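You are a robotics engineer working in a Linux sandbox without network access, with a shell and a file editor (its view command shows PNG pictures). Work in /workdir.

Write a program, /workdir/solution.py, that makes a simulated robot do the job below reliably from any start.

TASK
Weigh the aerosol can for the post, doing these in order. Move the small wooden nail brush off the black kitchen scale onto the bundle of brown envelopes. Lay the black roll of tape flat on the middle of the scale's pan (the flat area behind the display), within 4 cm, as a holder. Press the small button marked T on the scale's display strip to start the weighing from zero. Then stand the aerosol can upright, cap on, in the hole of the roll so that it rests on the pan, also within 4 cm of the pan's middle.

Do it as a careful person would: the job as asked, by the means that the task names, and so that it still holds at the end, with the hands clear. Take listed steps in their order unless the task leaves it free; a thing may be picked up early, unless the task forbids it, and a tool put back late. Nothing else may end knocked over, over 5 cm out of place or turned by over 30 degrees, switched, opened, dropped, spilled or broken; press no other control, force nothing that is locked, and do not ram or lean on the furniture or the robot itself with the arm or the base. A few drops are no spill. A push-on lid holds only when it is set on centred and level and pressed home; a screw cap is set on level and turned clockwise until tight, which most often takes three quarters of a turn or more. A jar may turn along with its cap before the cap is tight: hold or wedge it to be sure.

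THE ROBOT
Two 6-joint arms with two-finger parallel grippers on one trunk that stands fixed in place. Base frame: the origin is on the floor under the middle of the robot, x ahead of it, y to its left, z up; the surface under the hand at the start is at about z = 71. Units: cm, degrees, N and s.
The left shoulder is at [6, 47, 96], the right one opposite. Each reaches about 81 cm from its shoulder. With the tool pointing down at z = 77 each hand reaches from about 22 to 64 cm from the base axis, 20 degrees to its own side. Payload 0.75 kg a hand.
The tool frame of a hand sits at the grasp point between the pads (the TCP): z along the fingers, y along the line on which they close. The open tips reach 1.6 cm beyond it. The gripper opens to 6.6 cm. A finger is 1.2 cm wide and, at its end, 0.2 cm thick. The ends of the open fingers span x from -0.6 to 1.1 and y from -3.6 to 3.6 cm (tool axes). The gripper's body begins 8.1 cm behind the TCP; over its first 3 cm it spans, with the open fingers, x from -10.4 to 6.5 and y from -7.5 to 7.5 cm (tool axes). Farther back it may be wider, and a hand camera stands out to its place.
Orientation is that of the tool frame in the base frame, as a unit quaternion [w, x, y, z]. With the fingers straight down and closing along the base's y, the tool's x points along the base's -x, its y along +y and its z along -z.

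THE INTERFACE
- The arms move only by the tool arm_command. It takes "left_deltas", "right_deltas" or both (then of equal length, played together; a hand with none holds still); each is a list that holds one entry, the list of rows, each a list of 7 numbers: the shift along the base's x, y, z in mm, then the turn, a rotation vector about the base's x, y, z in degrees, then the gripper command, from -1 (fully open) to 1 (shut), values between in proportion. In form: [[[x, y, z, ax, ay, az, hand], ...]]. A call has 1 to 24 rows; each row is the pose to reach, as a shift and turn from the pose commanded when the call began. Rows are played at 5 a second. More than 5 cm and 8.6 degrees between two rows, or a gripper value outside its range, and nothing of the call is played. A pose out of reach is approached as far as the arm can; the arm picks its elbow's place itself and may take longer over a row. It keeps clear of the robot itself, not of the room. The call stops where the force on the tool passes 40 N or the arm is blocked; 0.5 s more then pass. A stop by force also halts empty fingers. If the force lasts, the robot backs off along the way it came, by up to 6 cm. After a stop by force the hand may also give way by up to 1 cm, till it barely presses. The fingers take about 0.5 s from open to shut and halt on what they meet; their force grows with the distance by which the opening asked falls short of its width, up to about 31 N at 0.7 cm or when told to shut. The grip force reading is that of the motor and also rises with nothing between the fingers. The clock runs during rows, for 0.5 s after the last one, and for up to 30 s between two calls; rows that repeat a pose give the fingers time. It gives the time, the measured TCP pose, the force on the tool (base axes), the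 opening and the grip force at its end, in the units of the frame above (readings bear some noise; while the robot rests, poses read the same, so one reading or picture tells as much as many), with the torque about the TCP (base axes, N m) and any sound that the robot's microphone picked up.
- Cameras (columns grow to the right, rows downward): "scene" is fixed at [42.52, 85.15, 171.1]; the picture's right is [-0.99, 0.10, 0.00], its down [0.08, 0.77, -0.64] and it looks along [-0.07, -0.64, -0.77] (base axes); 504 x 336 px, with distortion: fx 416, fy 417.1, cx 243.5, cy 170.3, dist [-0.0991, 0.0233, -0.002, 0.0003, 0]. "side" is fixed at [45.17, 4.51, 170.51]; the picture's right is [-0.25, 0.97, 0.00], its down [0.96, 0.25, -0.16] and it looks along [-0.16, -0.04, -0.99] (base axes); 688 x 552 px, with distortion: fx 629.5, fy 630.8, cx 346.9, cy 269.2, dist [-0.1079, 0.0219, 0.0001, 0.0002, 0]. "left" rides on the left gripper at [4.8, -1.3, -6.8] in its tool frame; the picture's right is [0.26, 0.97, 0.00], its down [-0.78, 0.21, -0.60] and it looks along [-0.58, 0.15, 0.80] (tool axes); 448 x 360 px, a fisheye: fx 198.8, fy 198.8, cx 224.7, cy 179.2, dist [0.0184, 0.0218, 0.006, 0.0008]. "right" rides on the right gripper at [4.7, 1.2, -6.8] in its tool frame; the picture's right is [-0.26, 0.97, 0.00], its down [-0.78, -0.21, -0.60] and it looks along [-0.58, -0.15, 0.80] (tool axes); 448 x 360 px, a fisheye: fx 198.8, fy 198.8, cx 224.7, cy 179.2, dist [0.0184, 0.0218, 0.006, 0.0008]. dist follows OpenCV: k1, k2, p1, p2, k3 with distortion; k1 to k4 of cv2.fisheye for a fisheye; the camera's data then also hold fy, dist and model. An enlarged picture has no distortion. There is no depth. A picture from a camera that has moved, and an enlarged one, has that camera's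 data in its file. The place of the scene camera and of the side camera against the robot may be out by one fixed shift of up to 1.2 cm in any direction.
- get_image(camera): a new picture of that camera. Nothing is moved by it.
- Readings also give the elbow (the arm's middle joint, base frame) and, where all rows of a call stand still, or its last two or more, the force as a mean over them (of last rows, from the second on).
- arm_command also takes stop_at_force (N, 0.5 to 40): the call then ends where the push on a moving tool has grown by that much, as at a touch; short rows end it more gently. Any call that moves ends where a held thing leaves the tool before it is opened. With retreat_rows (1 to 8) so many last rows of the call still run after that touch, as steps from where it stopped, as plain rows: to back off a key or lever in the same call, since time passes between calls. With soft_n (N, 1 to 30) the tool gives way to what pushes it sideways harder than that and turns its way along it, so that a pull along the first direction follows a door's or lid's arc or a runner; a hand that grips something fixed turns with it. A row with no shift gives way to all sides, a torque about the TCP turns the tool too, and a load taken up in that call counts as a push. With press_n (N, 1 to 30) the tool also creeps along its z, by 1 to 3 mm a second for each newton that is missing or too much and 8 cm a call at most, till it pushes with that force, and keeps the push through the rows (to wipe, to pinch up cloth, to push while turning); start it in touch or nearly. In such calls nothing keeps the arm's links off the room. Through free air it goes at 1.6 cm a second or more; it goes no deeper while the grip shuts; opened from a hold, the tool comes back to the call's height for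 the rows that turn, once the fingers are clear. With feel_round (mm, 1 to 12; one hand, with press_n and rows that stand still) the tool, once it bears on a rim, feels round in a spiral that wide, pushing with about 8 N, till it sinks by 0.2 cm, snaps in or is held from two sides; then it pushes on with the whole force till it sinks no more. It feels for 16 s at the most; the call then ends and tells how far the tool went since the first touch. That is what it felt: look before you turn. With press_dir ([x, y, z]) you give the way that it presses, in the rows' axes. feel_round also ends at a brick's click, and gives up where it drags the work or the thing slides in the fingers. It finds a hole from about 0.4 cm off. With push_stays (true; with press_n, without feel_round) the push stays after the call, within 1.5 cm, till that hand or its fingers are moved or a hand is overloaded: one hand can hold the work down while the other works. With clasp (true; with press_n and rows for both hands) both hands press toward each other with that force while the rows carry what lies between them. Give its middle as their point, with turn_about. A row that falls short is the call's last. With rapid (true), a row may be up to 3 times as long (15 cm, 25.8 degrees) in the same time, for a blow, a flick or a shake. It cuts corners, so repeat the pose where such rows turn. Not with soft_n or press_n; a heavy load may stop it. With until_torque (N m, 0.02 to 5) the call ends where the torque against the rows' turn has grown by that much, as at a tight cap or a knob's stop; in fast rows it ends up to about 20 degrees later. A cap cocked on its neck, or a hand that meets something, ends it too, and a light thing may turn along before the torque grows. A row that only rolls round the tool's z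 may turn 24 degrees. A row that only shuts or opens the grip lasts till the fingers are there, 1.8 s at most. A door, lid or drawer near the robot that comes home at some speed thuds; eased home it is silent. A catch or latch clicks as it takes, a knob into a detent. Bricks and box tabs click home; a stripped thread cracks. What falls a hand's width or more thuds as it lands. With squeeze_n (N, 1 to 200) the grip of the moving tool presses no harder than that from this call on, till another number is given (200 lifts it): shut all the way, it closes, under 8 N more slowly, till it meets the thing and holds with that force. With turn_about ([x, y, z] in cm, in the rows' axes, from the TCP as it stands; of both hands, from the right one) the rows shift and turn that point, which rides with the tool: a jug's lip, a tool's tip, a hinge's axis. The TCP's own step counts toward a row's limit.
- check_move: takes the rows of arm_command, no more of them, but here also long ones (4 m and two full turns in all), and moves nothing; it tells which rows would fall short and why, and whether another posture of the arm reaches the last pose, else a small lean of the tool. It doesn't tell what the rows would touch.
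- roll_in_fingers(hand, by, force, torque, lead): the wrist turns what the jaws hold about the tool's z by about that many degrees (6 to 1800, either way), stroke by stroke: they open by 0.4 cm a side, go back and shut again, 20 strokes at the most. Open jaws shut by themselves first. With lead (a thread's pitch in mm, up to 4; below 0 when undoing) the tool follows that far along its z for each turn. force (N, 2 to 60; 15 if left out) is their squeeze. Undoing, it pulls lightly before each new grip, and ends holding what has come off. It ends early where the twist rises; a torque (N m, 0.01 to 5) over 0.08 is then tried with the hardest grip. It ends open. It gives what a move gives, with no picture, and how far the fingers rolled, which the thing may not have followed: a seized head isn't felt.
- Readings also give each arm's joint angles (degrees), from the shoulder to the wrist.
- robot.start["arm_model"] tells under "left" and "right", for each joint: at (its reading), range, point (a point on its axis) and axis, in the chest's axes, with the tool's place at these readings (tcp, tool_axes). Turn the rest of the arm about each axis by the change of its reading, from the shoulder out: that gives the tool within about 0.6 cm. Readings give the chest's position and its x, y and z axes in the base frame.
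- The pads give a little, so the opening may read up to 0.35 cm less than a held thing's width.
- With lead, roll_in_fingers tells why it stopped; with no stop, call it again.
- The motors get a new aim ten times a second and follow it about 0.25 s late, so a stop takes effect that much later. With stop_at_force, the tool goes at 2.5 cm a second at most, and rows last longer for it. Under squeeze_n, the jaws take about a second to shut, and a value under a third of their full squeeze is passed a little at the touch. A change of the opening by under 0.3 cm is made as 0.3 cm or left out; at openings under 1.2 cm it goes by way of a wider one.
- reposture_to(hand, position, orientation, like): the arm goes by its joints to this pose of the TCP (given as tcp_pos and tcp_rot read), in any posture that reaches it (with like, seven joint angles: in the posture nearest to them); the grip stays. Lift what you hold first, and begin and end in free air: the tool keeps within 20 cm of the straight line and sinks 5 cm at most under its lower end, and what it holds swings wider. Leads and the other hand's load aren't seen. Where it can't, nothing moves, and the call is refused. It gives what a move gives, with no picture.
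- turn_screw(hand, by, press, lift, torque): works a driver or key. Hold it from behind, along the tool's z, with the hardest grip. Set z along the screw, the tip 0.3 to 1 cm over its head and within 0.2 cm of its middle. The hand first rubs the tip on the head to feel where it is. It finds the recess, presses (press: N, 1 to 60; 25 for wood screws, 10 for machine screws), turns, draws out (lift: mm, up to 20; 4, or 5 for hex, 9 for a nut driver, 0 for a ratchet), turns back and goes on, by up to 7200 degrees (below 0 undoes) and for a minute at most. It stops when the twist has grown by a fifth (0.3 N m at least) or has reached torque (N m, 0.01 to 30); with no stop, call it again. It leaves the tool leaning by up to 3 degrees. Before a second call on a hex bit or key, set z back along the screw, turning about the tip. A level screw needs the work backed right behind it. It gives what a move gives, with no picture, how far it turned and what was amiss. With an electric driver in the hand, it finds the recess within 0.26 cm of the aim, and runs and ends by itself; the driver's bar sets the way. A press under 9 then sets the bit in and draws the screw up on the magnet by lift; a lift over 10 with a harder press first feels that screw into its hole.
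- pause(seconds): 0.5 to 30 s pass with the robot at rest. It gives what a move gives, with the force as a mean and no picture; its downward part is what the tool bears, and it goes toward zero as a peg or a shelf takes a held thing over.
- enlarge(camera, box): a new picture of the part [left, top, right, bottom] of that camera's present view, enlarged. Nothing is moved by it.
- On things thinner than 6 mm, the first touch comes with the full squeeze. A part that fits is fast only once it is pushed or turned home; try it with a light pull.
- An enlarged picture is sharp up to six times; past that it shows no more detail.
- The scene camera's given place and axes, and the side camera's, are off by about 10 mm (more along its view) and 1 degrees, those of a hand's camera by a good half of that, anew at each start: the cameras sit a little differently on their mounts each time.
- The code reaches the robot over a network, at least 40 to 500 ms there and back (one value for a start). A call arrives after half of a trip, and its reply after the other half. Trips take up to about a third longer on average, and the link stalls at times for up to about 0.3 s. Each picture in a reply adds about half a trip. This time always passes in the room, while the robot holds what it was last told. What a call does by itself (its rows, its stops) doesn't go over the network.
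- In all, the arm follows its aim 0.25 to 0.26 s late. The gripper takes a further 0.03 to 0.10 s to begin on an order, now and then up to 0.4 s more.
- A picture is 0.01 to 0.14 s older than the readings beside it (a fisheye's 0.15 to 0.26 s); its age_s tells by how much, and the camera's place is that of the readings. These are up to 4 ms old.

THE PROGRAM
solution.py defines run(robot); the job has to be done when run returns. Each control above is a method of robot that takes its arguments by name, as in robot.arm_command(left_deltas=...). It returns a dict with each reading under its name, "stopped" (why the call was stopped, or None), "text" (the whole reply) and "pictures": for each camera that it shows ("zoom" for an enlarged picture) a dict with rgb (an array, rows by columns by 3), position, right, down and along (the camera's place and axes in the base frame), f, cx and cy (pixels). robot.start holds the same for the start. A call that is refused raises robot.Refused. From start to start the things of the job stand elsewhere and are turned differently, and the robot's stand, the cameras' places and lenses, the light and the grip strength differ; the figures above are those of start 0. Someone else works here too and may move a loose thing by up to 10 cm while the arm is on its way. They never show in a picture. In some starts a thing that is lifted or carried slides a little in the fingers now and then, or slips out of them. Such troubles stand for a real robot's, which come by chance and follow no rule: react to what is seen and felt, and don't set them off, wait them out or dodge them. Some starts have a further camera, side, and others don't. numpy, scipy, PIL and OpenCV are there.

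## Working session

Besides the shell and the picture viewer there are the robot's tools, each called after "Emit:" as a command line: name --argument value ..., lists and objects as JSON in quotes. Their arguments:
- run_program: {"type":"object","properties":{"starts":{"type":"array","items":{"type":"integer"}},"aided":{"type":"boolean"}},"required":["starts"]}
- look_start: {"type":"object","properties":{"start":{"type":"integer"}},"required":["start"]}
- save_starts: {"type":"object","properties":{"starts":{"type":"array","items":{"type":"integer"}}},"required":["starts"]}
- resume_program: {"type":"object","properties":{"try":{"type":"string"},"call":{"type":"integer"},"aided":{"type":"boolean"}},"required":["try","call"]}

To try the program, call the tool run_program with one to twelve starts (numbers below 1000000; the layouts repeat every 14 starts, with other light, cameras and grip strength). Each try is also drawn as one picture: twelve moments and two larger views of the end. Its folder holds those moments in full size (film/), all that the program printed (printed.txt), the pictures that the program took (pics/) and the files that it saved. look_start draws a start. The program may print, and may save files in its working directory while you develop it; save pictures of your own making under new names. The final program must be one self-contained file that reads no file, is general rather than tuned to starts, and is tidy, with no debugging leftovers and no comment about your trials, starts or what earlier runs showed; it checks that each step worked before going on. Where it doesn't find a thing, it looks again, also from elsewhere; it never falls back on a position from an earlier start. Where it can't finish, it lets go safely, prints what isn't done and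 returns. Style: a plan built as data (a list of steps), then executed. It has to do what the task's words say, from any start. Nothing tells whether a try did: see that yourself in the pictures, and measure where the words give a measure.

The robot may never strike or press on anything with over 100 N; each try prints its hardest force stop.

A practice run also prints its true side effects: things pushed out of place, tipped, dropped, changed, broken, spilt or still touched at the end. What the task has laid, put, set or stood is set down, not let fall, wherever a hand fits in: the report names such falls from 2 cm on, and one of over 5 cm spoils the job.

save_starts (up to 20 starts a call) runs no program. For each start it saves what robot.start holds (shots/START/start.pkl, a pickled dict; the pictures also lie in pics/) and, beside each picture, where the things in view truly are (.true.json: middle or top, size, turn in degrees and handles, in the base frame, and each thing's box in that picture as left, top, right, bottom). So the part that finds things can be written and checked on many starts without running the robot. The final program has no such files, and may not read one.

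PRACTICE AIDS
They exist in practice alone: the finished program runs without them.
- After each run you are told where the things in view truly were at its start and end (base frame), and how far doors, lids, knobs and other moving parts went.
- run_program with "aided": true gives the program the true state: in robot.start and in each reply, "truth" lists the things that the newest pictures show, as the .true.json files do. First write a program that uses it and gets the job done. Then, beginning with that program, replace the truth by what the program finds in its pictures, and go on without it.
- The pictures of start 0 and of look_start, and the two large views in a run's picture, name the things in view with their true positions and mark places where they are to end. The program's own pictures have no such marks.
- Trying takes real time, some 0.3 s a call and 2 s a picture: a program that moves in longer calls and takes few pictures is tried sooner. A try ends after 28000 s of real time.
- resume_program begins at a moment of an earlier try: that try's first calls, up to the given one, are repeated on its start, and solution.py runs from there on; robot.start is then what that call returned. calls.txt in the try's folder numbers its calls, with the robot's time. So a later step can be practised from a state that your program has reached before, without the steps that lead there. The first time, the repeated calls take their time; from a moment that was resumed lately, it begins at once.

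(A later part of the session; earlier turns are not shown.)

```bash
cd /workdir && ls && cat mk.sh && wc -l src/*.py solution.py
```

```text
__pycache__
dev
mk.sh
pics
runs
shots
solution.py
src
start0
view
#!/bin/bash
# ./mk.sh dev -> with logging wrapper ; ./mk.sh -> final
cd /workdir
cat src/*.py | sed -e :a -e '/^\n*$/{$d;N;ba' -e '}' > solution.py
if [ "$1" = dev ]; then printf '\n\n' >> solution.py; cat dev/wrap.py $2 >> solution.py; fi
python3 -m py_compile solution.py && wc -l solution.py
    88 src/a_geometry.py
   142 src/b_shapes.py
   197 src/c_vision.py
   132 src/d_arm.py
   298 src/e_world.py
   211 src/f_hand.py
   528 src/g_job.py
  1674 solution.py
  3270 total
```

```bash
cd /workdir && cat src/e_world.py
```

```text
# ---------------------------------------------------------------- what is believed about the room

FIXED_CAMERAS = ("scene", "side")
SUPPORTS = ("scale", "bundle")
WORK_AREA, WHOLE_TABLE = (19, -52, 82, 52), (15, -75, 82, 75)
PLATFORM = (pose((-12.5, 0, 0)), (30.0, 70.0, 83.5, 0.0))       # the robot's own stand
FAR_GOODS = (30.0, 70.0, 86.0, 0.0)                             # the boxes on the table beyond the scale


def six(cm, degrees):
    return np.repeat([cm, degrees], 3).astype(float)


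CAMERA_DOUBT = six(1.4, 1.0)
WOBBLE = six(0.15, 0.35)        # the part of an arm's error that changes as it moves
ARM_DOUBT = np.r_[0.7, 1.0, 1.0, 2.5, 2.5, 2.5, 0.5, 0.5, 0.5, six(0.25, 0.6), WOBBLE]
SIGHTING_DOUBT = six(0.07, 0.7)
SWELL = 0.5                     # the pixels by which a whole outline may seem too wide or too narrow
SURPRISE = 13.0                 # a sighting that disagrees more than this shows a thing that has moved


class World:
    """An extended Kalman filter over the things' poses and the errors of cameras and arms."""

    def __init__(self, start):
        doubts = {**dict.fromkeys(FIXED_CAMERAS, CAMERA_DOUBT), **dict.fromkeys(HANDS, ARM_DOUBT),
                  **dict.fromkeys(SHAPES, np.ones(6))}
        ends = np.cumsum([len(doubt) for doubt in doubts.values()])
        self.block = {name: np.arange(end - len(doubts[name]), end) for name, end in zip(doubts, ends)}
        self.state = np.zeros(ends[-1])
        self.spread = np.diag(np.concatenate(list(doubts.values())) ** 2)
        self.frames, self.holders, self.joints, self.openings, self.mounts = {}, {}, {}, {}, {}
        self.rumours = {}                               # for a thing in a new place: the one camera that saw it there
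        self.mirages = {name: [] for name in SHAPES}    # where something else was taken for a thing
        self.shoulders = {hand: np.add(start["chest position"], start["arm_model"][hand]["point"][1])
                          for hand in HANDS}
        self.read(start)
        for hand in HANDS:
            self.mounts[hand] = inverse(self.read_tool(hand)) @ View(start["pictures"][hand]).given

    def read(self, reply):
        """Take in the arms' readings."""
        for hand in HANDS:
            joints = np.delete(reply[hand + "_joint angles"], 2) * JOINT_SIGNS[hand]
            kept = math.exp(-np.abs(joints - self.joints.get(hand, joints)).max() / 12)
            self.joints[hand], self.openings[hand] = joints, reply[hand + "_opening"]
            wobble = self.block[hand][-6:]
            self.state[wobble] *= kept
            self.spread[wobble] *= kept
            self.spread[:, wobble] *= kept
            self.spread[wobble, wobble] += (1 - kept * kept) * WOBBLE ** 2

    def part(self, name, state=None):
        return (self.state if state is None else state)[self.block[name]]

    def read_tool(self, hand):
        return Arm(self.shoulders[hand]).tool(self.joints[hand])

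    def arm(self, hand, state=None):
        errors = self.part(hand, state)
        return Arm(self.shoulders[hand] + errors[6:9], errors[:6], small(errors[9:15] + errors[15:]))

    def tool(self, hand, state=None):
        return self.arm(hand, state).tool(self.joints[hand])

    def eye(self, camera, view, state=None):
        if camera in HANDS:
            return self.tool(camera, state) @ self.mounts[camera]
        return view.given @ small(self.part(camera, state))

    def pose(self, name, state=None):
        frame = self.frames[name] @ small(self.part(name, state))
        return self.tool(self.holders[name], state) @ frame if name in self.holders else frame

    def reset(self, name, doubt):
        """Drop all that was learnt about a thing or an arm."""
        block = self.block[name]
        self.state[block] = self.spread[block] = self.spread[:, block] = 0
        self.spread[block, block] = np.square(doubt)

    def put(self, name, frame, doubt, holder=None):
        """Believe a thing to be here, whatever was believed before."""
        self.reset(name, doubt)
        self.holders.pop(name, None)
        self.frames[name] = frame
        if holder:
            self.holders[name], self.frames[name] = holder, inverse(self.tool(holder)) @ frame

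    def forget(self, name):
        for beliefs in (self.frames, self.holders, self.rumours):
            beliefs.pop(name, None)

    def loosen(self, name, doubt):
        self.spread[self.block[name], self.block[name]] += np.square(doubt)

    def floor(self, name, place):
        """The height of what a thing at this place lies on, and whether it surely lies flat on that."""
        for other in SUPPORTS:
            if other in self.frames and name not in SUPPORTS:
                body = SHAPES[other].body
                gap = beside(place, self.pose(other), body)
                if gap < SHAPES[name].body[1]:
                    return TABLE + body[2], gap < -0.8
        return TABLE, True

    def lay(self, name, frame, doubt):
        """Believe a thing to rest within doubt (cm) of here."""
        floor, flat = self.floor(name, frame[:3, 3])
        if flat and not (name == "can" and toppled(frame)):
            self.put(name, flat_pose(*frame[:2, 3], floor, bearing(frame[:3, 0])), (doubt, doubt, 0.06, 0.3, 0.3, 10))
        else:
            self.put(name, frame, six(doubt, 12))

    def weigh(self, misses, swell, sources, name):
        """The state and spread that a measurement of a thing leads to, and how unlikely it is."""
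        state, block = self.state, self.block[name]
        for _ in range(3):
            miss = misses(state)
            slopes = np.zeros((len(miss), len(state)))
            for i in np.concatenate([self.block[source] for source in {name, *sources}]):
                slopes[:, i] = (misses(state + 1e-3 * (np.arange(len(state)) == i)) - miss) / 1e-3
            news = slopes @ (state - self.state) - miss
            blur = np.column_stack([slopes[:, block] * SIGHTING_DOUBT, swell])
            precision = np.linalg.inv(slopes @ self.spread @ slopes.T + blur @ blur.T + np.eye(len(miss)))
            gain = self.spread @ slopes.T @ precision
            state = self.state + gain @ news
        spread = self.spread - gain @ slopes @ self.spread
        return state, (spread + spread.T) / 2, news @ precision @ news

    def accept(self, name, sighting, camera, view):
        """Take in a sighting, unless it contradicts what is believed."""
        period, turned = SHAPES[name].period, bearing(self.pose(name)[:3, :3].T @ sighting.pose[:3, 0])
        points = sighting.points @ turn(UP * (period * round(turned / period) if period else turned)).T
        sigma = sighting.sigma * math.sqrt(max(1, len(points) / 20)) * max(1, SHAPES[name].plain / sighting.support)

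        def misfit(in_camera):
            return ((view.lens(in_camera) - sighting.pixels) * sighting.normals).sum(1) / sigma

        def misses(state):
            return misfit(to_local(self.eye(camera, view, state), to_base(self.pose(name, state), points)))

        state, spread, surprise = self.weigh(misses, SWELL / sigma, (camera, self.holders.get(name, camera)), name)
        surprise -= (misfit(to_local(view.pose, to_base(sighting.pose, sighting.points))) ** 2).sum()
        if surprise > SURPRISE or self.pose(name, state)[2, 3] < TABLE - 1.5:
            return False
        self.state, self.spread = state, spread
        if sighting.support > 0.65 * SHAPES[name].plain and sighting.seen > 0.4 and self.rumours.get(name) != camera:
            self.rumours.pop(name, None)
        return True

    def legible(self, name, camera, view, points):
        """Which points of a thing a picture shows, and not where they run together with other edges."""
        eye = view.pose[:3, 3]
        rays = unit(eye - points)
        plain = (rays[:, 2] > 0.42) | (name == "can") | (self.holders.get(name) == camera)
        if name == "brush" and "bundle" in self.frames:
            for height in (TABLE + 0.2, TABLE + 1.2):
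                behind = points - rays * ((points[:, 2] - height) / np.maximum(rays[:, 2], 0.1))[:, None]
                plain &= np.abs(beside(behind, self.pose("bundle"), SHAPES["bundle"].body)) > 0.6
        return plain & view.shows(view.project(points)) & self.in_sight(points, eye, (name, camera))

    def showing(self, name, camera, view):
        """The share of a thing's outline that a picture ought to show, if it is where it is believed."""
        frame = self.pose(name)
        outline = SHAPES[name].outlines[0](to_local(frame, view.pose[:3, 3]))
        return self.legible(name, camera, view, to_base(frame, outline.points)).mean()

    def slid(self, name):
        """Poses that a held thing may have taken by sliding down or swinging in the fingers."""
        frame, tool = self.pose(name), self.tool(self.holders[name])
        if name == "can":
            return [moved(frame, -UP * drop) for drop in np.arange(1.5, 10, 1.5)]
        return [tool @ pose(axes=turn((0, swing, 0))) @ inverse(tool) @ frame for swing in (-36, -24, -12, 12, 24, 36)]

    def sightings(self, name, camera, view):
        """The fits of a thing in a picture, near its believed place or anywhere, the best first."""
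        shape, believed, area, floor = SHAPES[name], [], WORK_AREA, TABLE + 0.9 * (name not in SUPPORTS)
        if name in self.frames:
            believed = [self.pose(name)]
            x, y, _ = place = believed[0][:3, 3]
            area, floor = (x - 13, y - 13, x + 13, y + 13), self.floor(name, place)[0]

        def fitted(outline, guesses, reach):
            fits = (fit(view, outline, guess, reach, lambda points: self.legible(name, camera, view, points))
                    for guess in guesses if guess[0, 3] < self.far_edge() + 3 - shape.body[1])
            return list(filter(None, fits))

        results = []
        for outline in shape.outlines:
            if name in self.holders:
                found = self.slid(name)
            elif name == "can":
                found = search_can(view, floor, area, 0, 3)
            else:
                attitudes = [flat_pose(0, 0, floor, yaw) for yaw in range(0, max(shape.period, 1), 6)]
                found = search_flat(view, outline, floor + shape.level, attitudes, area)
            results += fitted(outline, believed, 0.5) + fitted(outline, believed + found, 1.2)
        if name == "can" and name not in self.holders and all(one.support < 0.9 * shape.plain for one in results):
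            for tilt in (60, 75, 90):
                results += fitted(can_outline, search_can(view, TABLE, WHOLE_TABLE, tilt, 1), 1.2)
        return sorted(results, key=lambda one: -one.support * min(1, one.seen + 0.4))

    def suppose(self, name, sighting, camera, view, gone, astray):
        """Take in a sighting if it fits, given that the thing has gone there, or the camera's arm astray, or both."""
        before = self.state.copy(), self.spread.copy(), dict(self.frames)
        if astray:
            self.loosen(camera, ARM_DOUBT)
        if gone and name in self.holders:
            self.put(name, sighting.pose, six(1.5, 10), self.holders[name])
        elif gone:
            self.lay(name, sighting.pose, 5.0)
        if self.accept(name, sighting, camera, view):
            return True
        self.state, self.spread, self.frames = before
        return False

    def explain(self, name, sighting, camera, view):
        """Take in a sighting that contradicts what is believed, by the likeliest supposition that fits."""
        suppositions = [(True, False)]
        if camera in HANDS and name not in self.holders and sighting.support > 0.8 * SHAPES[name].plain:
            steady = name == "scale" and name in self.frames
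            suppositions = [(False, True)] * steady + [(True, False), (True, True)]
        return any(self.suppose(name, sighting, camera, view, *supposition) for supposition in suppositions)

    def blends_in(self, name, place):
        """Whether a thing at this place has the colour of what it lies on."""
        return name == "brush" and self.floor(name, place)[0] == TABLE + BUNDLE_TOP

    def convinces(self, name, sighting, camera, showing):
        """Whether a sighting is clear enough to show a thing in a new place."""
        place, unseen = sighting.pose[:3, 3], max(0, 0.75 - min(sighting.seen, showing + 0.15))
        if camera in FIXED_CAMERAS and name not in self.holders:
            if sighting.seen < 0.6 or any(apart(place, spot) < 4 for spot in self.mirages[name]):
                return False
        enough = 0.5 if camera in HANDS and name not in self.holders and self.blends_in(name, place) else 0.6
        return sighting.seen > 0.3 and sighting.support / SHAPES[name].plain > enough + 0.8 * unseen

    def observe(self, name, camera, view):
        """Look for a thing in a picture: True if it is seen, False if it is missed, None if it is hidden."""
        view.pose, plain, known = self.eye(camera, view), SHAPES[name].plain, name in self.frames
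        before, showing = (self.pose(name)[:3, 3], self.showing(name, camera, view)) if known else (np.zeros(3), 1.0)
        sightings = self.sightings(name, camera, view) if showing > 0.15 else []
        blends_in = self.blends_in(name, before) and name not in self.rumours
        faint = [one for one in sightings
                 if known and one.support / plain > (0.2 if blends_in else 0.45) and one.seen > 0.15]
        clear = [one for one in sightings if self.convinces(name, one, camera, showing)][:1]
        lead = 0.6 if blends_in and camera in FIXED_CAMERAS else 0.25       # what a new place needs over the old one
        least = min(0.75 * plain, clear[0].support - lead * plain) if clear else 0
        if not (any(self.accept(name, one, camera, view) for one in faint if one.support > least)
                or any(self.explain(name, one, camera, view) for one in clear)
                or any(self.accept(name, one, camera, view) for one in faint if one.support <= least)):
            if not clear or name in self.holders:
                return False if showing > 0.6 else None
            if apart(clear[0].pose[:3, 3], before) > 2:
                self.lay(name, clear[0].pose, 2.0)      # its edges don't fit a level pose, so only its place counts
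        if name not in self.holders and apart(self.pose(name)[:3, 3], before) > 2.5:
            self.rumours[name] = camera
        return True

    def far_edge(self):
        """Where the boxes on the far table begin."""
        return self.pose("scale")[0, 3] + 27 if "scale" in self.frames else WORK_AREA[2]

    def bodies(self, ignore=()):
        return [(self.pose(name), SHAPES[name].body) for name in self.frames if name not in ignore]

    def arm_balls(self, hand):
        centres, radii = self.arm(hand).hull(self.joints[hand], np.r_[PALM_BALLS, finger_balls(self.openings[hand])])
        return centres[0], radii

    def in_sight(self, points, eye, ignore):
        """Which points no other thing and no arm hides from an eye."""
        rays, lengths = unit(eye - points), np.linalg.norm(eye - points, axis=1)[:, None]
        steps = np.minimum(np.geomspace(0.8, 40, 18), lengths)
        clear = np.ones(len(points), bool)
        for frame, body in self.bodies(ignore):
            clear &= outside(points[:, None] + rays[:, None] * steps[..., None], frame, body).min(1) > 0.1
        for centres, radii in (self.arm_balls(hand) for hand in HANDS if hand not in ignore):
            offsets = centres - points[:, None]
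            along = np.clip((offsets * rays[:, None]).sum(2), 0, lengths)
            clear &= (np.linalg.norm(offsets - along[..., None] * rays[:, None], axis=2) > radii).all(1)
        return clear

    def clearance(self, hand, joints, balls, ignore=()):
        """For each posture, the gap between the arm with these balls on its tool and all else."""
        centres, radii = self.arm(hand).hull(joints, balls)
        bodies = [PLATFORM, (pose((self.far_edge() + FAR_GOODS[0], 0, 0)), FAR_GOODS), *self.bodies(ignore)]
        gaps = [centres[..., 2] - TABLE] + [outside(centres, frame, body) for frame, body in bodies]
        if other_hand(hand) not in ignore:
            gaps += [np.linalg.norm(centres - centre, axis=2) - size - 2
                     for centre, size in zip(*self.arm_balls(other_hand(hand)))]
        return (np.min(gaps, 0) - radii).min(1)


def other_hand(hand):
    return HANDS[1 - HANDS.index(hand)]
```

```bash
cd /workdir && sed -n 1,270p src/g_job.py
```

```text
# ---------------------------------------------------------------- the robot's skills

TIP = 1.6               # the fingers' ends beyond the grasp point
FINGER_BOX = [90, 70, 350, 250]
HIGH = TABLE + CAN_TOP + 5
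SEARCH_SPOTS = [(x, y, TABLE) for y in (-22, 0, 22, -42, 42) for x in (36, 58)]

# onto, spot, tolerance: where a thing goes; stops: how far short of it the hand halts to look;
# widths: the openings that show it held; height: how far over the table it is carried;
# lifts: how far over its spot it halts on its way down.
Cargo = namedtuple("Cargo", "onto spot tolerance stops widths height lifts")
CARGO = {
    "brush": Cargo("bundle", (0, 0, BUNDLE_TOP), 3.5, (7.5, 4.0, 0), (2.6, 4.3), 4.8, (3.4, 1.2)),
    "tape": Cargo("scale", PAN, 2.0, (7.5, 4.0, 0), (1.3, 3.4), 5.2, (3.4, 1.2)),
    "can": Cargo("tape", (0, 0, 0), 1.6, (9.5, 5.5, 2.8, 0), (5.0, 6.1), 9.6, (7.8, 5.9, 3.2, 1.2)),
}
LEEWAY = (0.4, 0.2, 0.4)        # how nearly the hand has to hit a pose, along its own axes


def grasps(name):
    """Tool poses in a thing's frame that grip it, and how much each is disliked."""
    if name == "brush":
        options = [(pose((0, 0, 2.6), attitude(heading, pitch) @ turn((tilt, 0, 0))), ((pitch - 90) / 30) ** 2)
                   for heading in (0, 180) for pitch in range(40, 141, 10) for tilt in (-12, 0, 12)]
    elif name == "tape":
        options = [(backed(pose(4.78 * level(angle) + 3.8 * UP, attitude(angle + side, pitch)), -0.6),
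                    ((pitch - 90) / 22) ** 2)
                   for angle in range(0, 360, 15) for side in (-90, 90) for pitch in range(48, 91, 6)]
    else:
        options = [(pose((0, 0, 11.5), attitude(heading, pitch)), ((pitch - 16) / 10) ** 2)
                   for heading in range(0, 360, 6) for pitch in range(4, 29, 6)]
    return tuple(np.array(column) for column in zip(*options))


def upright(frame):
    """The frame turned the shortest way till its z points up."""
    return moved(frame, twist=unit(np.cross(frame[:3, 2], UP)) * between(frame[:3, 2], UP))


def placings(spot, held):
    """Tool poses that stand a thing, held like this, on a spot, turned every way."""
    return np.array([flat_pose(*spot, yaw) for yaw in range(0, 360, 10)]) @ inverse(held)


def display_shows_zero(view, scale):
    """Whether the display holds just two signs, of which the first is a tall ring: 0 g."""
    xs, ys = np.meshgrid(np.arange(-2.7, 2.7, 0.03), np.arange(-1.0, 1.0, 0.03))
    patch = sample(view.rgb[:, :, 1], view.project(to_base(scale, np.stack([xs, ys, 0 * xs], -1) + DISPLAY)))
    patch = cv2.GaussianBlur(patch, (0, 0), 1.0)
    ink = (patch < np.percentile(patch, (3, 70)).mean()).astype(np.uint8)
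    signs, holes = ([box for box in cv2.connectedComponentsWithStats(mask)[2][1:] if 40 < box[4] < mask.size / 2]
                    for mask in (ink, 1 - ink))
    return len(signs) == 2 and len(holes) == 2 and min(holes, key=lambda box: box[0])[3] * 0.03 > 0.6


class Job:
    """Each skill looks before it acts, and again afterwards."""

    def __init__(self, robot):
        self.robot, self.world = robot, World(robot.start)
        self.hands = {name: Hand(robot, self.world, name) for name in HANDS}
        self.lenses = {camera: View(picture) for camera, picture in robot.start["pictures"].items()}
        self.fixed = [camera for camera in FIXED_CAMERAS if camera in self.lenses]
        self.calibrated = self.tared = self.inspected = False
        self.placed = set()     # the things that were set down, not let fall, where they are
        self.snags = 0          # how many troubles there were with the present grip

    # ---- seeing

    def take(self, camera, box=None):
        """A new picture, whole or of a part."""
        if box is None:
            view = View(self.robot.get_image(camera=camera)["pictures"][camera])
        else:
            view = View(self.robot.enlarge(camera=camera, box=box)["pictures"]["zoom"])
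        view.pose = self.world.eye(camera, view)
        if camera in HANDS:
            mask_fingers(view, self.world.tool(camera), self.world.openings[camera])
        return view

    def box_round(self, camera, middle, radius):
        """The part of a camera's picture that shows a ball."""
        view = self.lenses[camera]
        view.pose = self.world.eye(camera, view)
        half = np.clip(radius * view.picture["f"] / np.linalg.norm(middle - view.pose[:3, 3]), 28, 160)
        pixel = np.clip(view.project(middle), half, np.array(view.rgb.shape[1::-1]) - half)
        return [int(value) for value in (*(pixel - half), *(pixel + half))]

    def look(self, *cameras, at=None):
        """Bring the known things up to date; tell of each whether it is seen, missed or hidden."""
        verdicts = dict.fromkeys(SHAPES)
        for camera in cameras:
            close = at is not None and camera in self.fixed
            view = self.take(camera, self.box_round(camera, at, 17) if close else None)
            for name in filter(self.world.frames.__contains__, SHAPES):
                seen = self.world.observe(name, camera, view)
                if seen is not None and not verdicts[name]:
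                    verdicts[name] = seen
        return verdicts

    def survey(self):
        """Make sure that all things are where they are believed to be."""
        for name, seen in self.look(*self.fixed).items():
            if name not in self.world.frames or (seen is False and name not in self.world.holders):
                self.find(name)
        self.verify(*self.doubted())

    def doubted(self):
        """The things whose place needs a closer look, once both hands are free for that."""
        return [] if self.world.holders else list(self.world.rumours)

    def view_from(self, hand, points, distances=(17, 22, 28), lowest=TABLE):
        """Bring a hand's camera to where it sees these points; tell whether there is such a place."""
        eye, middle = self.world.mounts[hand.name][:3, 3], np.mean(points, 0)
        options = [(distance, heading, pitch) for distance in distances
                   for heading in range(-180, 180, 15) for pitch in range(35, 96, 10)]
        tools = np.array([pose(middle, attitude(heading, pitch)) @ pose(-eye - distance * unit((-0.15, 0, 1)))
                          for distance, heading, pitch in options])
        postures, costs = hand.rate(tools, hand.balls(), margin=5.0)
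        costs += [(distance - distances[0]) / 6 + excess(60 - pitch, 25) for distance, _, pitch in options]
        costs += np.abs(postures - hand.joints).max(1) / 100 + 3 * (postures[:, 4] * hand.joints[4] < 0)
        costs += 100 * (tools[:, 2, 3] < lowest)
        best = np.argsort(costs)[:60]
        hidden = [1 - self.world.in_sight(points, to_base(tools[i], eye), (hand.name,)).mean() for i in best]
        choice = best[np.argmin(costs[best] + 12 * np.array(hidden))]
        if costs[choice] < 100:
            hand.travel(postures[choice])
        return costs[choice] < 100

    def spot_from_above(self, name, spot):
        """Look for a thing round a spot with the nearer free hand."""
        free = [hand for hand in self.hands.values() if not hand.load]
        hand = min(free, key=lambda one: apart(self.world.shoulders[one.name], spot))
        if len(free) == 2:
            self.hands[other_hand(hand.name)].park()
        hand.open_to(WIDE)
        if not self.view_from(hand, (spot[0], spot[1], TABLE + 5) + circle(7, 8)[0], (28, 34, 40), HIGH):
            return False
        return self.world.observe(name, hand.name, self.take(hand.name))

    def find(self, name):
        """Look for a thing where it was, then everywhere, with every camera."""
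        def fixed_cameras_show_it():
            return any(self.world.observe(name, camera, self.take(camera)) for camera in self.fixed)

        if name in self.world.frames and fixed_cameras_show_it():
            return
        for hand in self.hands.values():
            if not hand.load:
                hand.park()
        if name in self.world.frames:
            if fixed_cameras_show_it() or self.spot_from_above(name, self.world.pose(name)[:3, 3]):
                return
            self.world.forget(name)
        if not fixed_cameras_show_it() and not any(self.spot_from_above(name, spot) for spot in SEARCH_SPOTS):
            raise Trouble(f"the {name} is nowhere to be seen")

    def verify(self, *names):
        """Look at things from close by, and give up the belief in the place of one that isn't there."""
        for name in names:
            place = self.world.pose(name)[:3, 3]
            seen = self.spot_from_above(name, place)
            self.world.rumours.pop(name, None)
            if not seen or apart(self.world.pose(name)[:3, 3], place) > 4:
                self.world.mirages[name].append(place)
            if not seen:
                self.world.forget(name)
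                raise Trouble(f"the {name} isn't where it seemed to be")

    # ---- getting ready

    def calibrate(self, hand):
        """Find where the hand's camera sits against its fingers."""
        views, openings = [], []
        for opening in (0, WIDE / 2, WIDE):
            hand.open_to(opening)
            views.append(self.take(hand.name, FINGER_BOX))
            views[-1].pose = self.world.mounts[hand.name]
            openings.append(hand.opening)
        self.world.mounts[hand.name] = moved(self.world.mounts[hand.name], mount_shift(views, openings))

    def prepare(self):
        if not self.calibrated:
            for hand in self.hands.values():
                inward = unit((self.world.shoulders[hand.name] - hand.tool[:3, 3]) * (1, 1, 0))
                hand.glide(moved(hand.tool, 4 * inward + UP * max(0, 104 - hand.tool[2, 3])), 3.0)
                hand.park()
                self.calibrate(hand)
            self.calibrated = True
        views = {camera: self.take(camera) for camera in self.fixed}
        for name in SHAPES:
            for camera, view in views.items():
                self.world.observe(name, camera, view)
            if name not in self.world.frames:
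                self.find(name)
        self.look(*HANDS)
        self.verify(*self.doubted())

    def ready(self):
        return self.calibrated and all(name in self.world.frames for name in SHAPES) and not self.doubted()

    # ---- reaching

    def close_in(self, name, options, dislike, stops, opening):
        """Bring a hand to the best of some tool poses in a thing's frame, by stops at which it looks."""
        for misses in range(6):
            self.survey()
            tools, choices = self.world.pose(name) @ options, []
            for hand in self.hands.values():
                postures, costs = hand.rate(backed(tools, stops[0]))
                final, final_costs = hand.rate(tools, ignore=(name,), margin=2.0)
                costs = costs / 3 + final_costs + 100 * (costs > 100) + 100 * (postures[:, 4] * final[:, 4] < 0)
                costs += dislike(hand, costs < 100, final[:, 4]) + np.abs(postures - hand.joints).max(1) / 150
                choices.append((costs.min(), hand, postures[costs.argmin()], options[costs.argmin()]))
            cost, hand, posture, option = min(choices, key=lambda choice: choice[0])
            if cost > 100:
                self.verify(name)
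                raise OutOfReach(f"no hand reaches the {name}")
            self.hands[other_hand(hand.name)].park()
            hand.open_to(opening)
            hand.travel(posture)
            if self.follow_in(hand, name, option, stops):
                return hand, option
            if misses % 2:
                self.world.reset(hand.name, ARM_DOUBT)
        raise Trouble(f"the {name} is lost from sight on the way to it")

    def follow_in(self, hand, name, option, stops):
        """Approach a thing stop by stop; back off and tell False if it has moved or can't be seen."""
        for index, back in enumerate(stops):
            planned = self.world.pose(name) @ option
            if index:
                hand.settle(backed(planned, back), LEEWAY)
            else:
                self.look(*self.fixed)
            seen = self.look(hand.name)[name]
            shift, twist = change(planned, self.world.pose(name) @ option)
            if seen is False or np.linalg.norm(shift) > 2.5 or np.linalg.norm(twist) > 12 or not (seen or index):
                if index:
                    hand.glide(backed(hand.tool, stops[0] - back))
                if not seen:
                    self.verify(name)
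                return False
            hand.settle(backed(self.world.pose(name) @ option, back), np.multiply(LEEWAY, 1.5 if index else 5))
        return True

    # ---- carrying

    def goal(self, name):
        return to_base(self.world.pose(CARGO[name].onto), CARGO[name].spot)

    def rise(self, name):
        """The way straight up from where a thing is to the height at which it is carried."""
        return UP * max(0, TABLE + CARGO[name].height - self.world.pose(name)[2, 3])

    def pick(self, name, spot):
        """Take a thing with a grip that also suits the spot to which it is to go."""
        options, awkward = grasps(name)

        def dislike(hand, feasible, bends):
            """How awkward each grip is in itself, when lifted, and at its best on the spot."""
            slant = np.degrees(np.arcsin(np.abs((self.world.pose(name) @ options)[:, 2, 1])))
            feasible = feasible & (slant < 20)
            costs, grips, bends = awkward + excess(slant, 5) + 100, options[feasible], bends[feasible]
            if len(grips):
                lifted = hand.rate(moved(self.world.pose(name), self.rise(name)) @ grips, ignore=(name,), bends=bends)
                tools = np.concatenate([placings(spot, inverse(grip)) for grip in grips])
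                onward = hand.rate(tools, ignore=(name, CARGO[name].onto), margin=2.0,
                                   bends=np.repeat(bends, len(tools) // len(grips)))
                costs[feasible] += lifted[1] / 2 + onward[1].reshape(len(grips), -1).min(1) - 100
```

```bash
cd /workdir && sed -n 271,530p src/g_job.py
```

```text
            return costs

        hand, _ = self.close_in(name, options, dislike, CARGO[name].stops, WIDE)
        self.placed.discard(name)
        self.snags = 0
        self.world.put(name, self.world.pose(name), six(0.4, 4), hand.name)
        hand.open_to(0)
        self.check_grip(hand)
        hand.glide(moved(hand.tool, self.rise(name)), 1.0)
        self.check_grip(hand)
        return hand

    def holds(self, hand):
        low, high = CARGO[hand.load].widths
        return low < hand.opening < high

    def check_grip(self, hand):
        if not self.holds(hand):
            raise Trouble(f"the {hand.load} isn't held")

    def aim(self, hand, place):
        """The tool pose that has the held thing upright with its foot at a place; and that foot in the tool."""
        thing = self.world.pose(hand.load)
        held = inverse(hand.tool) @ thing
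        return pose(place, upright(thing)[:3, :3]) @ inverse(held), held[:3, 3]

    def landing(self, hand, spot):
        """How awkward it is at best to stand the held thing on a spot, and the posture over the spot for that."""
        name = hand.load
        tools, ignore = placings(spot, inverse(hand.tool) @ self.world.pose(name)), (CARGO[name].onto,)
        postures, costs = hand.rate(pose(CARGO[name].lifts[0] * UP) @ tools, PALM_BALLS, ignore, 2.0, hand.joints[4])
        final, final_costs = hand.rate(tools, PALM_BALLS, ignore, 2.0, hand.joints[4])
        costs += final_costs + np.abs(postures - hand.joints).max(1) / 60 + 100 * (postures[:, 4] * final[:, 4] < 0)
        return costs.min(), postures[costs.argmin()]

    def carry(self, hand, spot):
        """Bring the held thing over a spot."""
        cost, posture = self.landing(hand, spot)
        if cost > 100:
            raise Trouble(f"the {hand.name} hand doesn't reach the place for the {hand.load}")
        self.hands[other_hand(hand.name)].park()
        hand.travel(posture)
        self.check_grip(hand)

    def set_down(self, hand, spot_now):
        """Lower the held thing, stop by stop, onto a spot that is kept in view, and let go."""
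        name, watcher, spot = hand.load, self.hands[other_hand(hand.name)], spot_now()
        cameras, tolerance = [hand.name], CARGO[name].tolerance / 5
        self.carry(hand, spot)
        if name == "can":
            cameras += self.fixed
            if self.view_from(watcher, spot + circle(5, 8)[0] + UP * 7):
                cameras.append(watcher.name)
        for index, lift in enumerate(CARGO[name].lifts):
            for attempt in range(4):
                if index or attempt:
                    target, foot = self.aim(hand, spot_now() + lift * UP)
                    hand.glide(target, 1.0)
                    if self.world.pose(name)[2, 3] > spot_now()[2] + lift + 1.2:
                        raise Trouble(f"something is in the way of the {name}")
                    hand.settle(target, (0.4, tolerance, tolerance), foot)
                self.look(*(camera for camera in cameras if camera in HANDS or not index + attempt), at=spot + UP * 12)
                self.check_grip(hand)
                if apart(spot_now(), spot) > 2.5:
                    raise Trouble(f"the place for the {name} has moved")
                if apart(self.world.pose(name)[:3, 3], spot_now()) < (1.5 * tolerance if index else 1.0):
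                    break
        hand.glide(self.aim(hand, spot_now() - 0.3 * UP)[0], 0.5)
        self.placed.add(name)
        self.release(hand)
        if not self.look(*cameras, at=spot + UP * 12)[name]:
            self.find(name)

    def release(self, hand):
        name = hand.load
        self.world.lay(name, self.world.pose(name), 1.0)
        hand.open_to(WIDE)
        hand.glide(backed(hand.tool, CARGO[name].stops[0]), 1.5)

    def bare_spots(self, name, near):
        """The places on the table that are nearest to a point and have room for a thing, with how poor each is."""
        spots = np.array([(x, y, TABLE) for x in range(28, int(self.world.far_edge()) - 12, 3)
                          for y in range(-39, 40, 3)])
        room = np.min([beside(spots, frame, body) for frame, body in self.world.bodies((name,))], 0)
        costs = np.linalg.norm((spots - near)[:, :2], axis=1) + 10 * excess(SHAPES[name].body[0] + 6 - room, 1)
        return [(spots[i], costs[i]) for i in np.argsort(costs)[:40]]

    def put_aside(self, hand):
        """Set the held thing down on a bare part of the table in easy reach; failing that, right under the hand."""
        near = 0.9 * self.world.pose(hand.load)[:3, 3] + 0.1 * self.world.shoulders[hand.name]
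        spot, _ = min(self.bare_spots(hand.load, near), key=lambda one: one[1] + 2 * self.landing(hand, one[0])[0])
        if self.snags < 5 and self.landing(hand, spot)[0] < 100:
            self.set_down(hand, lambda: spot)
            return
        for _ in range(3):
            gap = self.world.clearance(hand.name, hand.joints, hand.balls(), (hand.load,))[0]
            hand.glide(moved(hand.tool, -UP * max(gap, 0)), 0.5)
        self.release(hand)

    def shift(self, name, near):
        """Move a thing to a bare part of the table."""
        spot, _ = self.bare_spots(name, near)[0]
        self.set_down(self.pick(name, spot), lambda: spot)

    def fetch(self, name):
        """Get a thing into a hand that reaches its goal, if need be by way of the other hand."""
        if name in self.world.holders:
            return self.hands[self.world.holders[name]]
        try:
            return self.pick(name, self.goal(name))
        except OutOfReach:
            self.shift(name, 0.4 * self.goal(name))     # close before the robot, where both hands reach
            return self.pick(name, self.goal(name))

    def free_hands(self, keep=None):
        for hand in self.hands.values():
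            if hand.load not in (None, keep):
                self.put_aside(hand)

    def grip_suits(self, hand):
        """Whether the fingers are still well below the can's cap, and can bring their load to its goal."""
        height = to_local(self.world.pose(hand.load), hand.tool[:3, 3])[2]
        return height < CAP_FOOT - 1.2 and self.snags < 2 and self.landing(hand, self.goal(hand.load))[0] < 100

    def move(self, name):
        self.free_hands(keep=name)
        self.inspected = False
        self.tared &= name != "tape"
        hand = self.fetch(name)
        self.survey()
        self.look(hand.name)
        if not self.grip_suits(hand):
            self.put_aside(hand)
            raise Trouble(f"the {name} needs a new grip")
        self.set_down(hand, lambda: self.goal(name))

    def rests(self, name):
        """Whether a thing was set down, and last seen standing on its spot."""
        if name not in self.placed or not {name, CARGO[name].onto} <= set(self.world.frames):
            return False
        frame, goal = self.world.pose(name), self.goal(name)
        return (apart(frame[:3, 3], goal) < CARGO[name].tolerance and abs(frame[2, 3] - goal[2]) < 1.0
                and between(frame[:3, 2], UP) < 8)

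    def shelve_can(self):
        self.free_hands()
        self.tared = self.inspected = False
        self.shift("can", self.world.pose("can")[:3, 3] * (0.85, 1, 1))

    def can_waits(self):
        """Whether the can is upright, and off the scale unless that is ready for it."""
        if "can" in self.world.holders or not self.ready():
            return self.ready()
        can = self.world.pose("can")
        off = beside(can[:3, 3], self.world.pose("scale"), SHAPES["scale"].body) > 0
        return not toppled(can) and (off or self.tared and self.rests("tape"))

    # ---- the scale

    def tare(self):
        self.free_hands()
        self.inspected = False
        options = [(heading, pitch) for heading in range(0, 360, 10) for pitch in range(60, 91, 6)]
        tools = np.array([backed(pose(BUTTON, attitude(*option)), TIP) for option in options])
        awkward = np.array([excess(90 - pitch, 15) for _, pitch in options])
        hand, option = self.close_in("scale", tools, lambda *_: awkward, (7.5, 3.0, 1.2), 0)
        for _ in range(4):      # each push that is held up adds to the force
            hand.glide(pose(-0.6 * UP) @ self.world.pose("scale") @ option, 0.5)
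            if "click" in hand.heard:
                break
        hand.glide(backed(self.world.pose("scale") @ option, 8.0))
        hand.open_to(WIDE)
        self.view_from(hand, to_base(self.world.pose("scale"), border(3.2, 1.4, 0, 2)[0] + DISPLAY + 0.3 * UP))
        self.look(hand.name)
        view = self.take(hand.name, self.box_round(hand.name, to_base(self.world.pose("scale"), DISPLAY), 6))
        self.tared = display_shows_zero(view, self.world.pose("scale"))

    def is_tared(self):
        return self.tared

    # ---- ending

    def withdraw(self):
        self.free_hands()
        for hand in self.hands.values():
            hand.park()

    def has_withdrawn(self):
        return all(hand.parked() and not hand.load for hand in self.hands.values())

    def inspect(self):
        self.withdraw()
        self.survey()
        self.inspected = True

    def is_inspected(self):
        return self.inspected

    def recover(self):
        """After a trouble: open a hand that has lost its load, and get both hands into free air."""
        self.world.read(self.robot.pause(seconds=2))
        for hand in self.hands.values():
            name = hand.load
            if name and self.holds(hand):
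                self.snags += 1
                self.look(*self.fixed, hand.name)
                hand.glide(moved(hand.tool, self.rise(name)), 1.0)
            elif name:
                self.release(hand)
                self.find(name)
            elif self.world.clearance(hand.name, hand.joints, hand.balls())[0] < 1.5:
                hand.glide(backed(hand.tool, 7.5), 1.5)


# ---------------------------------------------------------------- the plan

Step = namedtuple("Step", "words act check about")
PLAN = [
    Step("find the things", Job.prepare, Job.ready, ()),
    Step("have the can upright, and off the scale till its turn", Job.shelve_can, Job.can_waits, ()),
    Step("move the nail brush onto the envelopes", Job.move, Job.rests, ("brush",)),
    Step("lay the roll of tape on the middle of the pan", Job.move, Job.rests, ("tape",)),
    Step("press T to weigh from zero", Job.tare, Job.is_tared, ()),
    Step("stand the can in the roll", Job.move, Job.rests, ("can",)),
    Step("take the hands away and look it all over", Job.inspect, Job.is_inspected, ()),
]
RETREAT = [Step("set down what is held and take the hands away", Job.withdraw, Job.has_withdrawn, ())]
TRIES = 8


def open_steps(job, plan):
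    return [step for step in plan if not step.check(job, *step.about)]


def attempt(job, act, *about):
    """Do one thing; after a trouble, get back into a safe state."""
    for action, arguments in ((act, about), (Job.recover, ()), (Job.recover, ())):
        try:
            return action(job, *arguments)
        except (Trouble, job.robot.Refused) as trouble:
            print("Trouble:", trouble)


def execute(job, plan):
    """Work on the first step whose check fails, till none is left or one has used up its tries."""
    tries = dict.fromkeys(plan, TRIES)
    while open_steps(job, plan) and tries[open_steps(job, plan)[0]]:
        step = open_steps(job, plan)[0]
        tries[step] -= 1
        attempt(job, step.act, *step.about)


def run(robot):
    job = Job(robot)
    execute(job, PLAN)
    execute(job, RETREAT)
    for step in open_steps(job, PLAN + RETREAT):
        print("Not done:", step.words)
```

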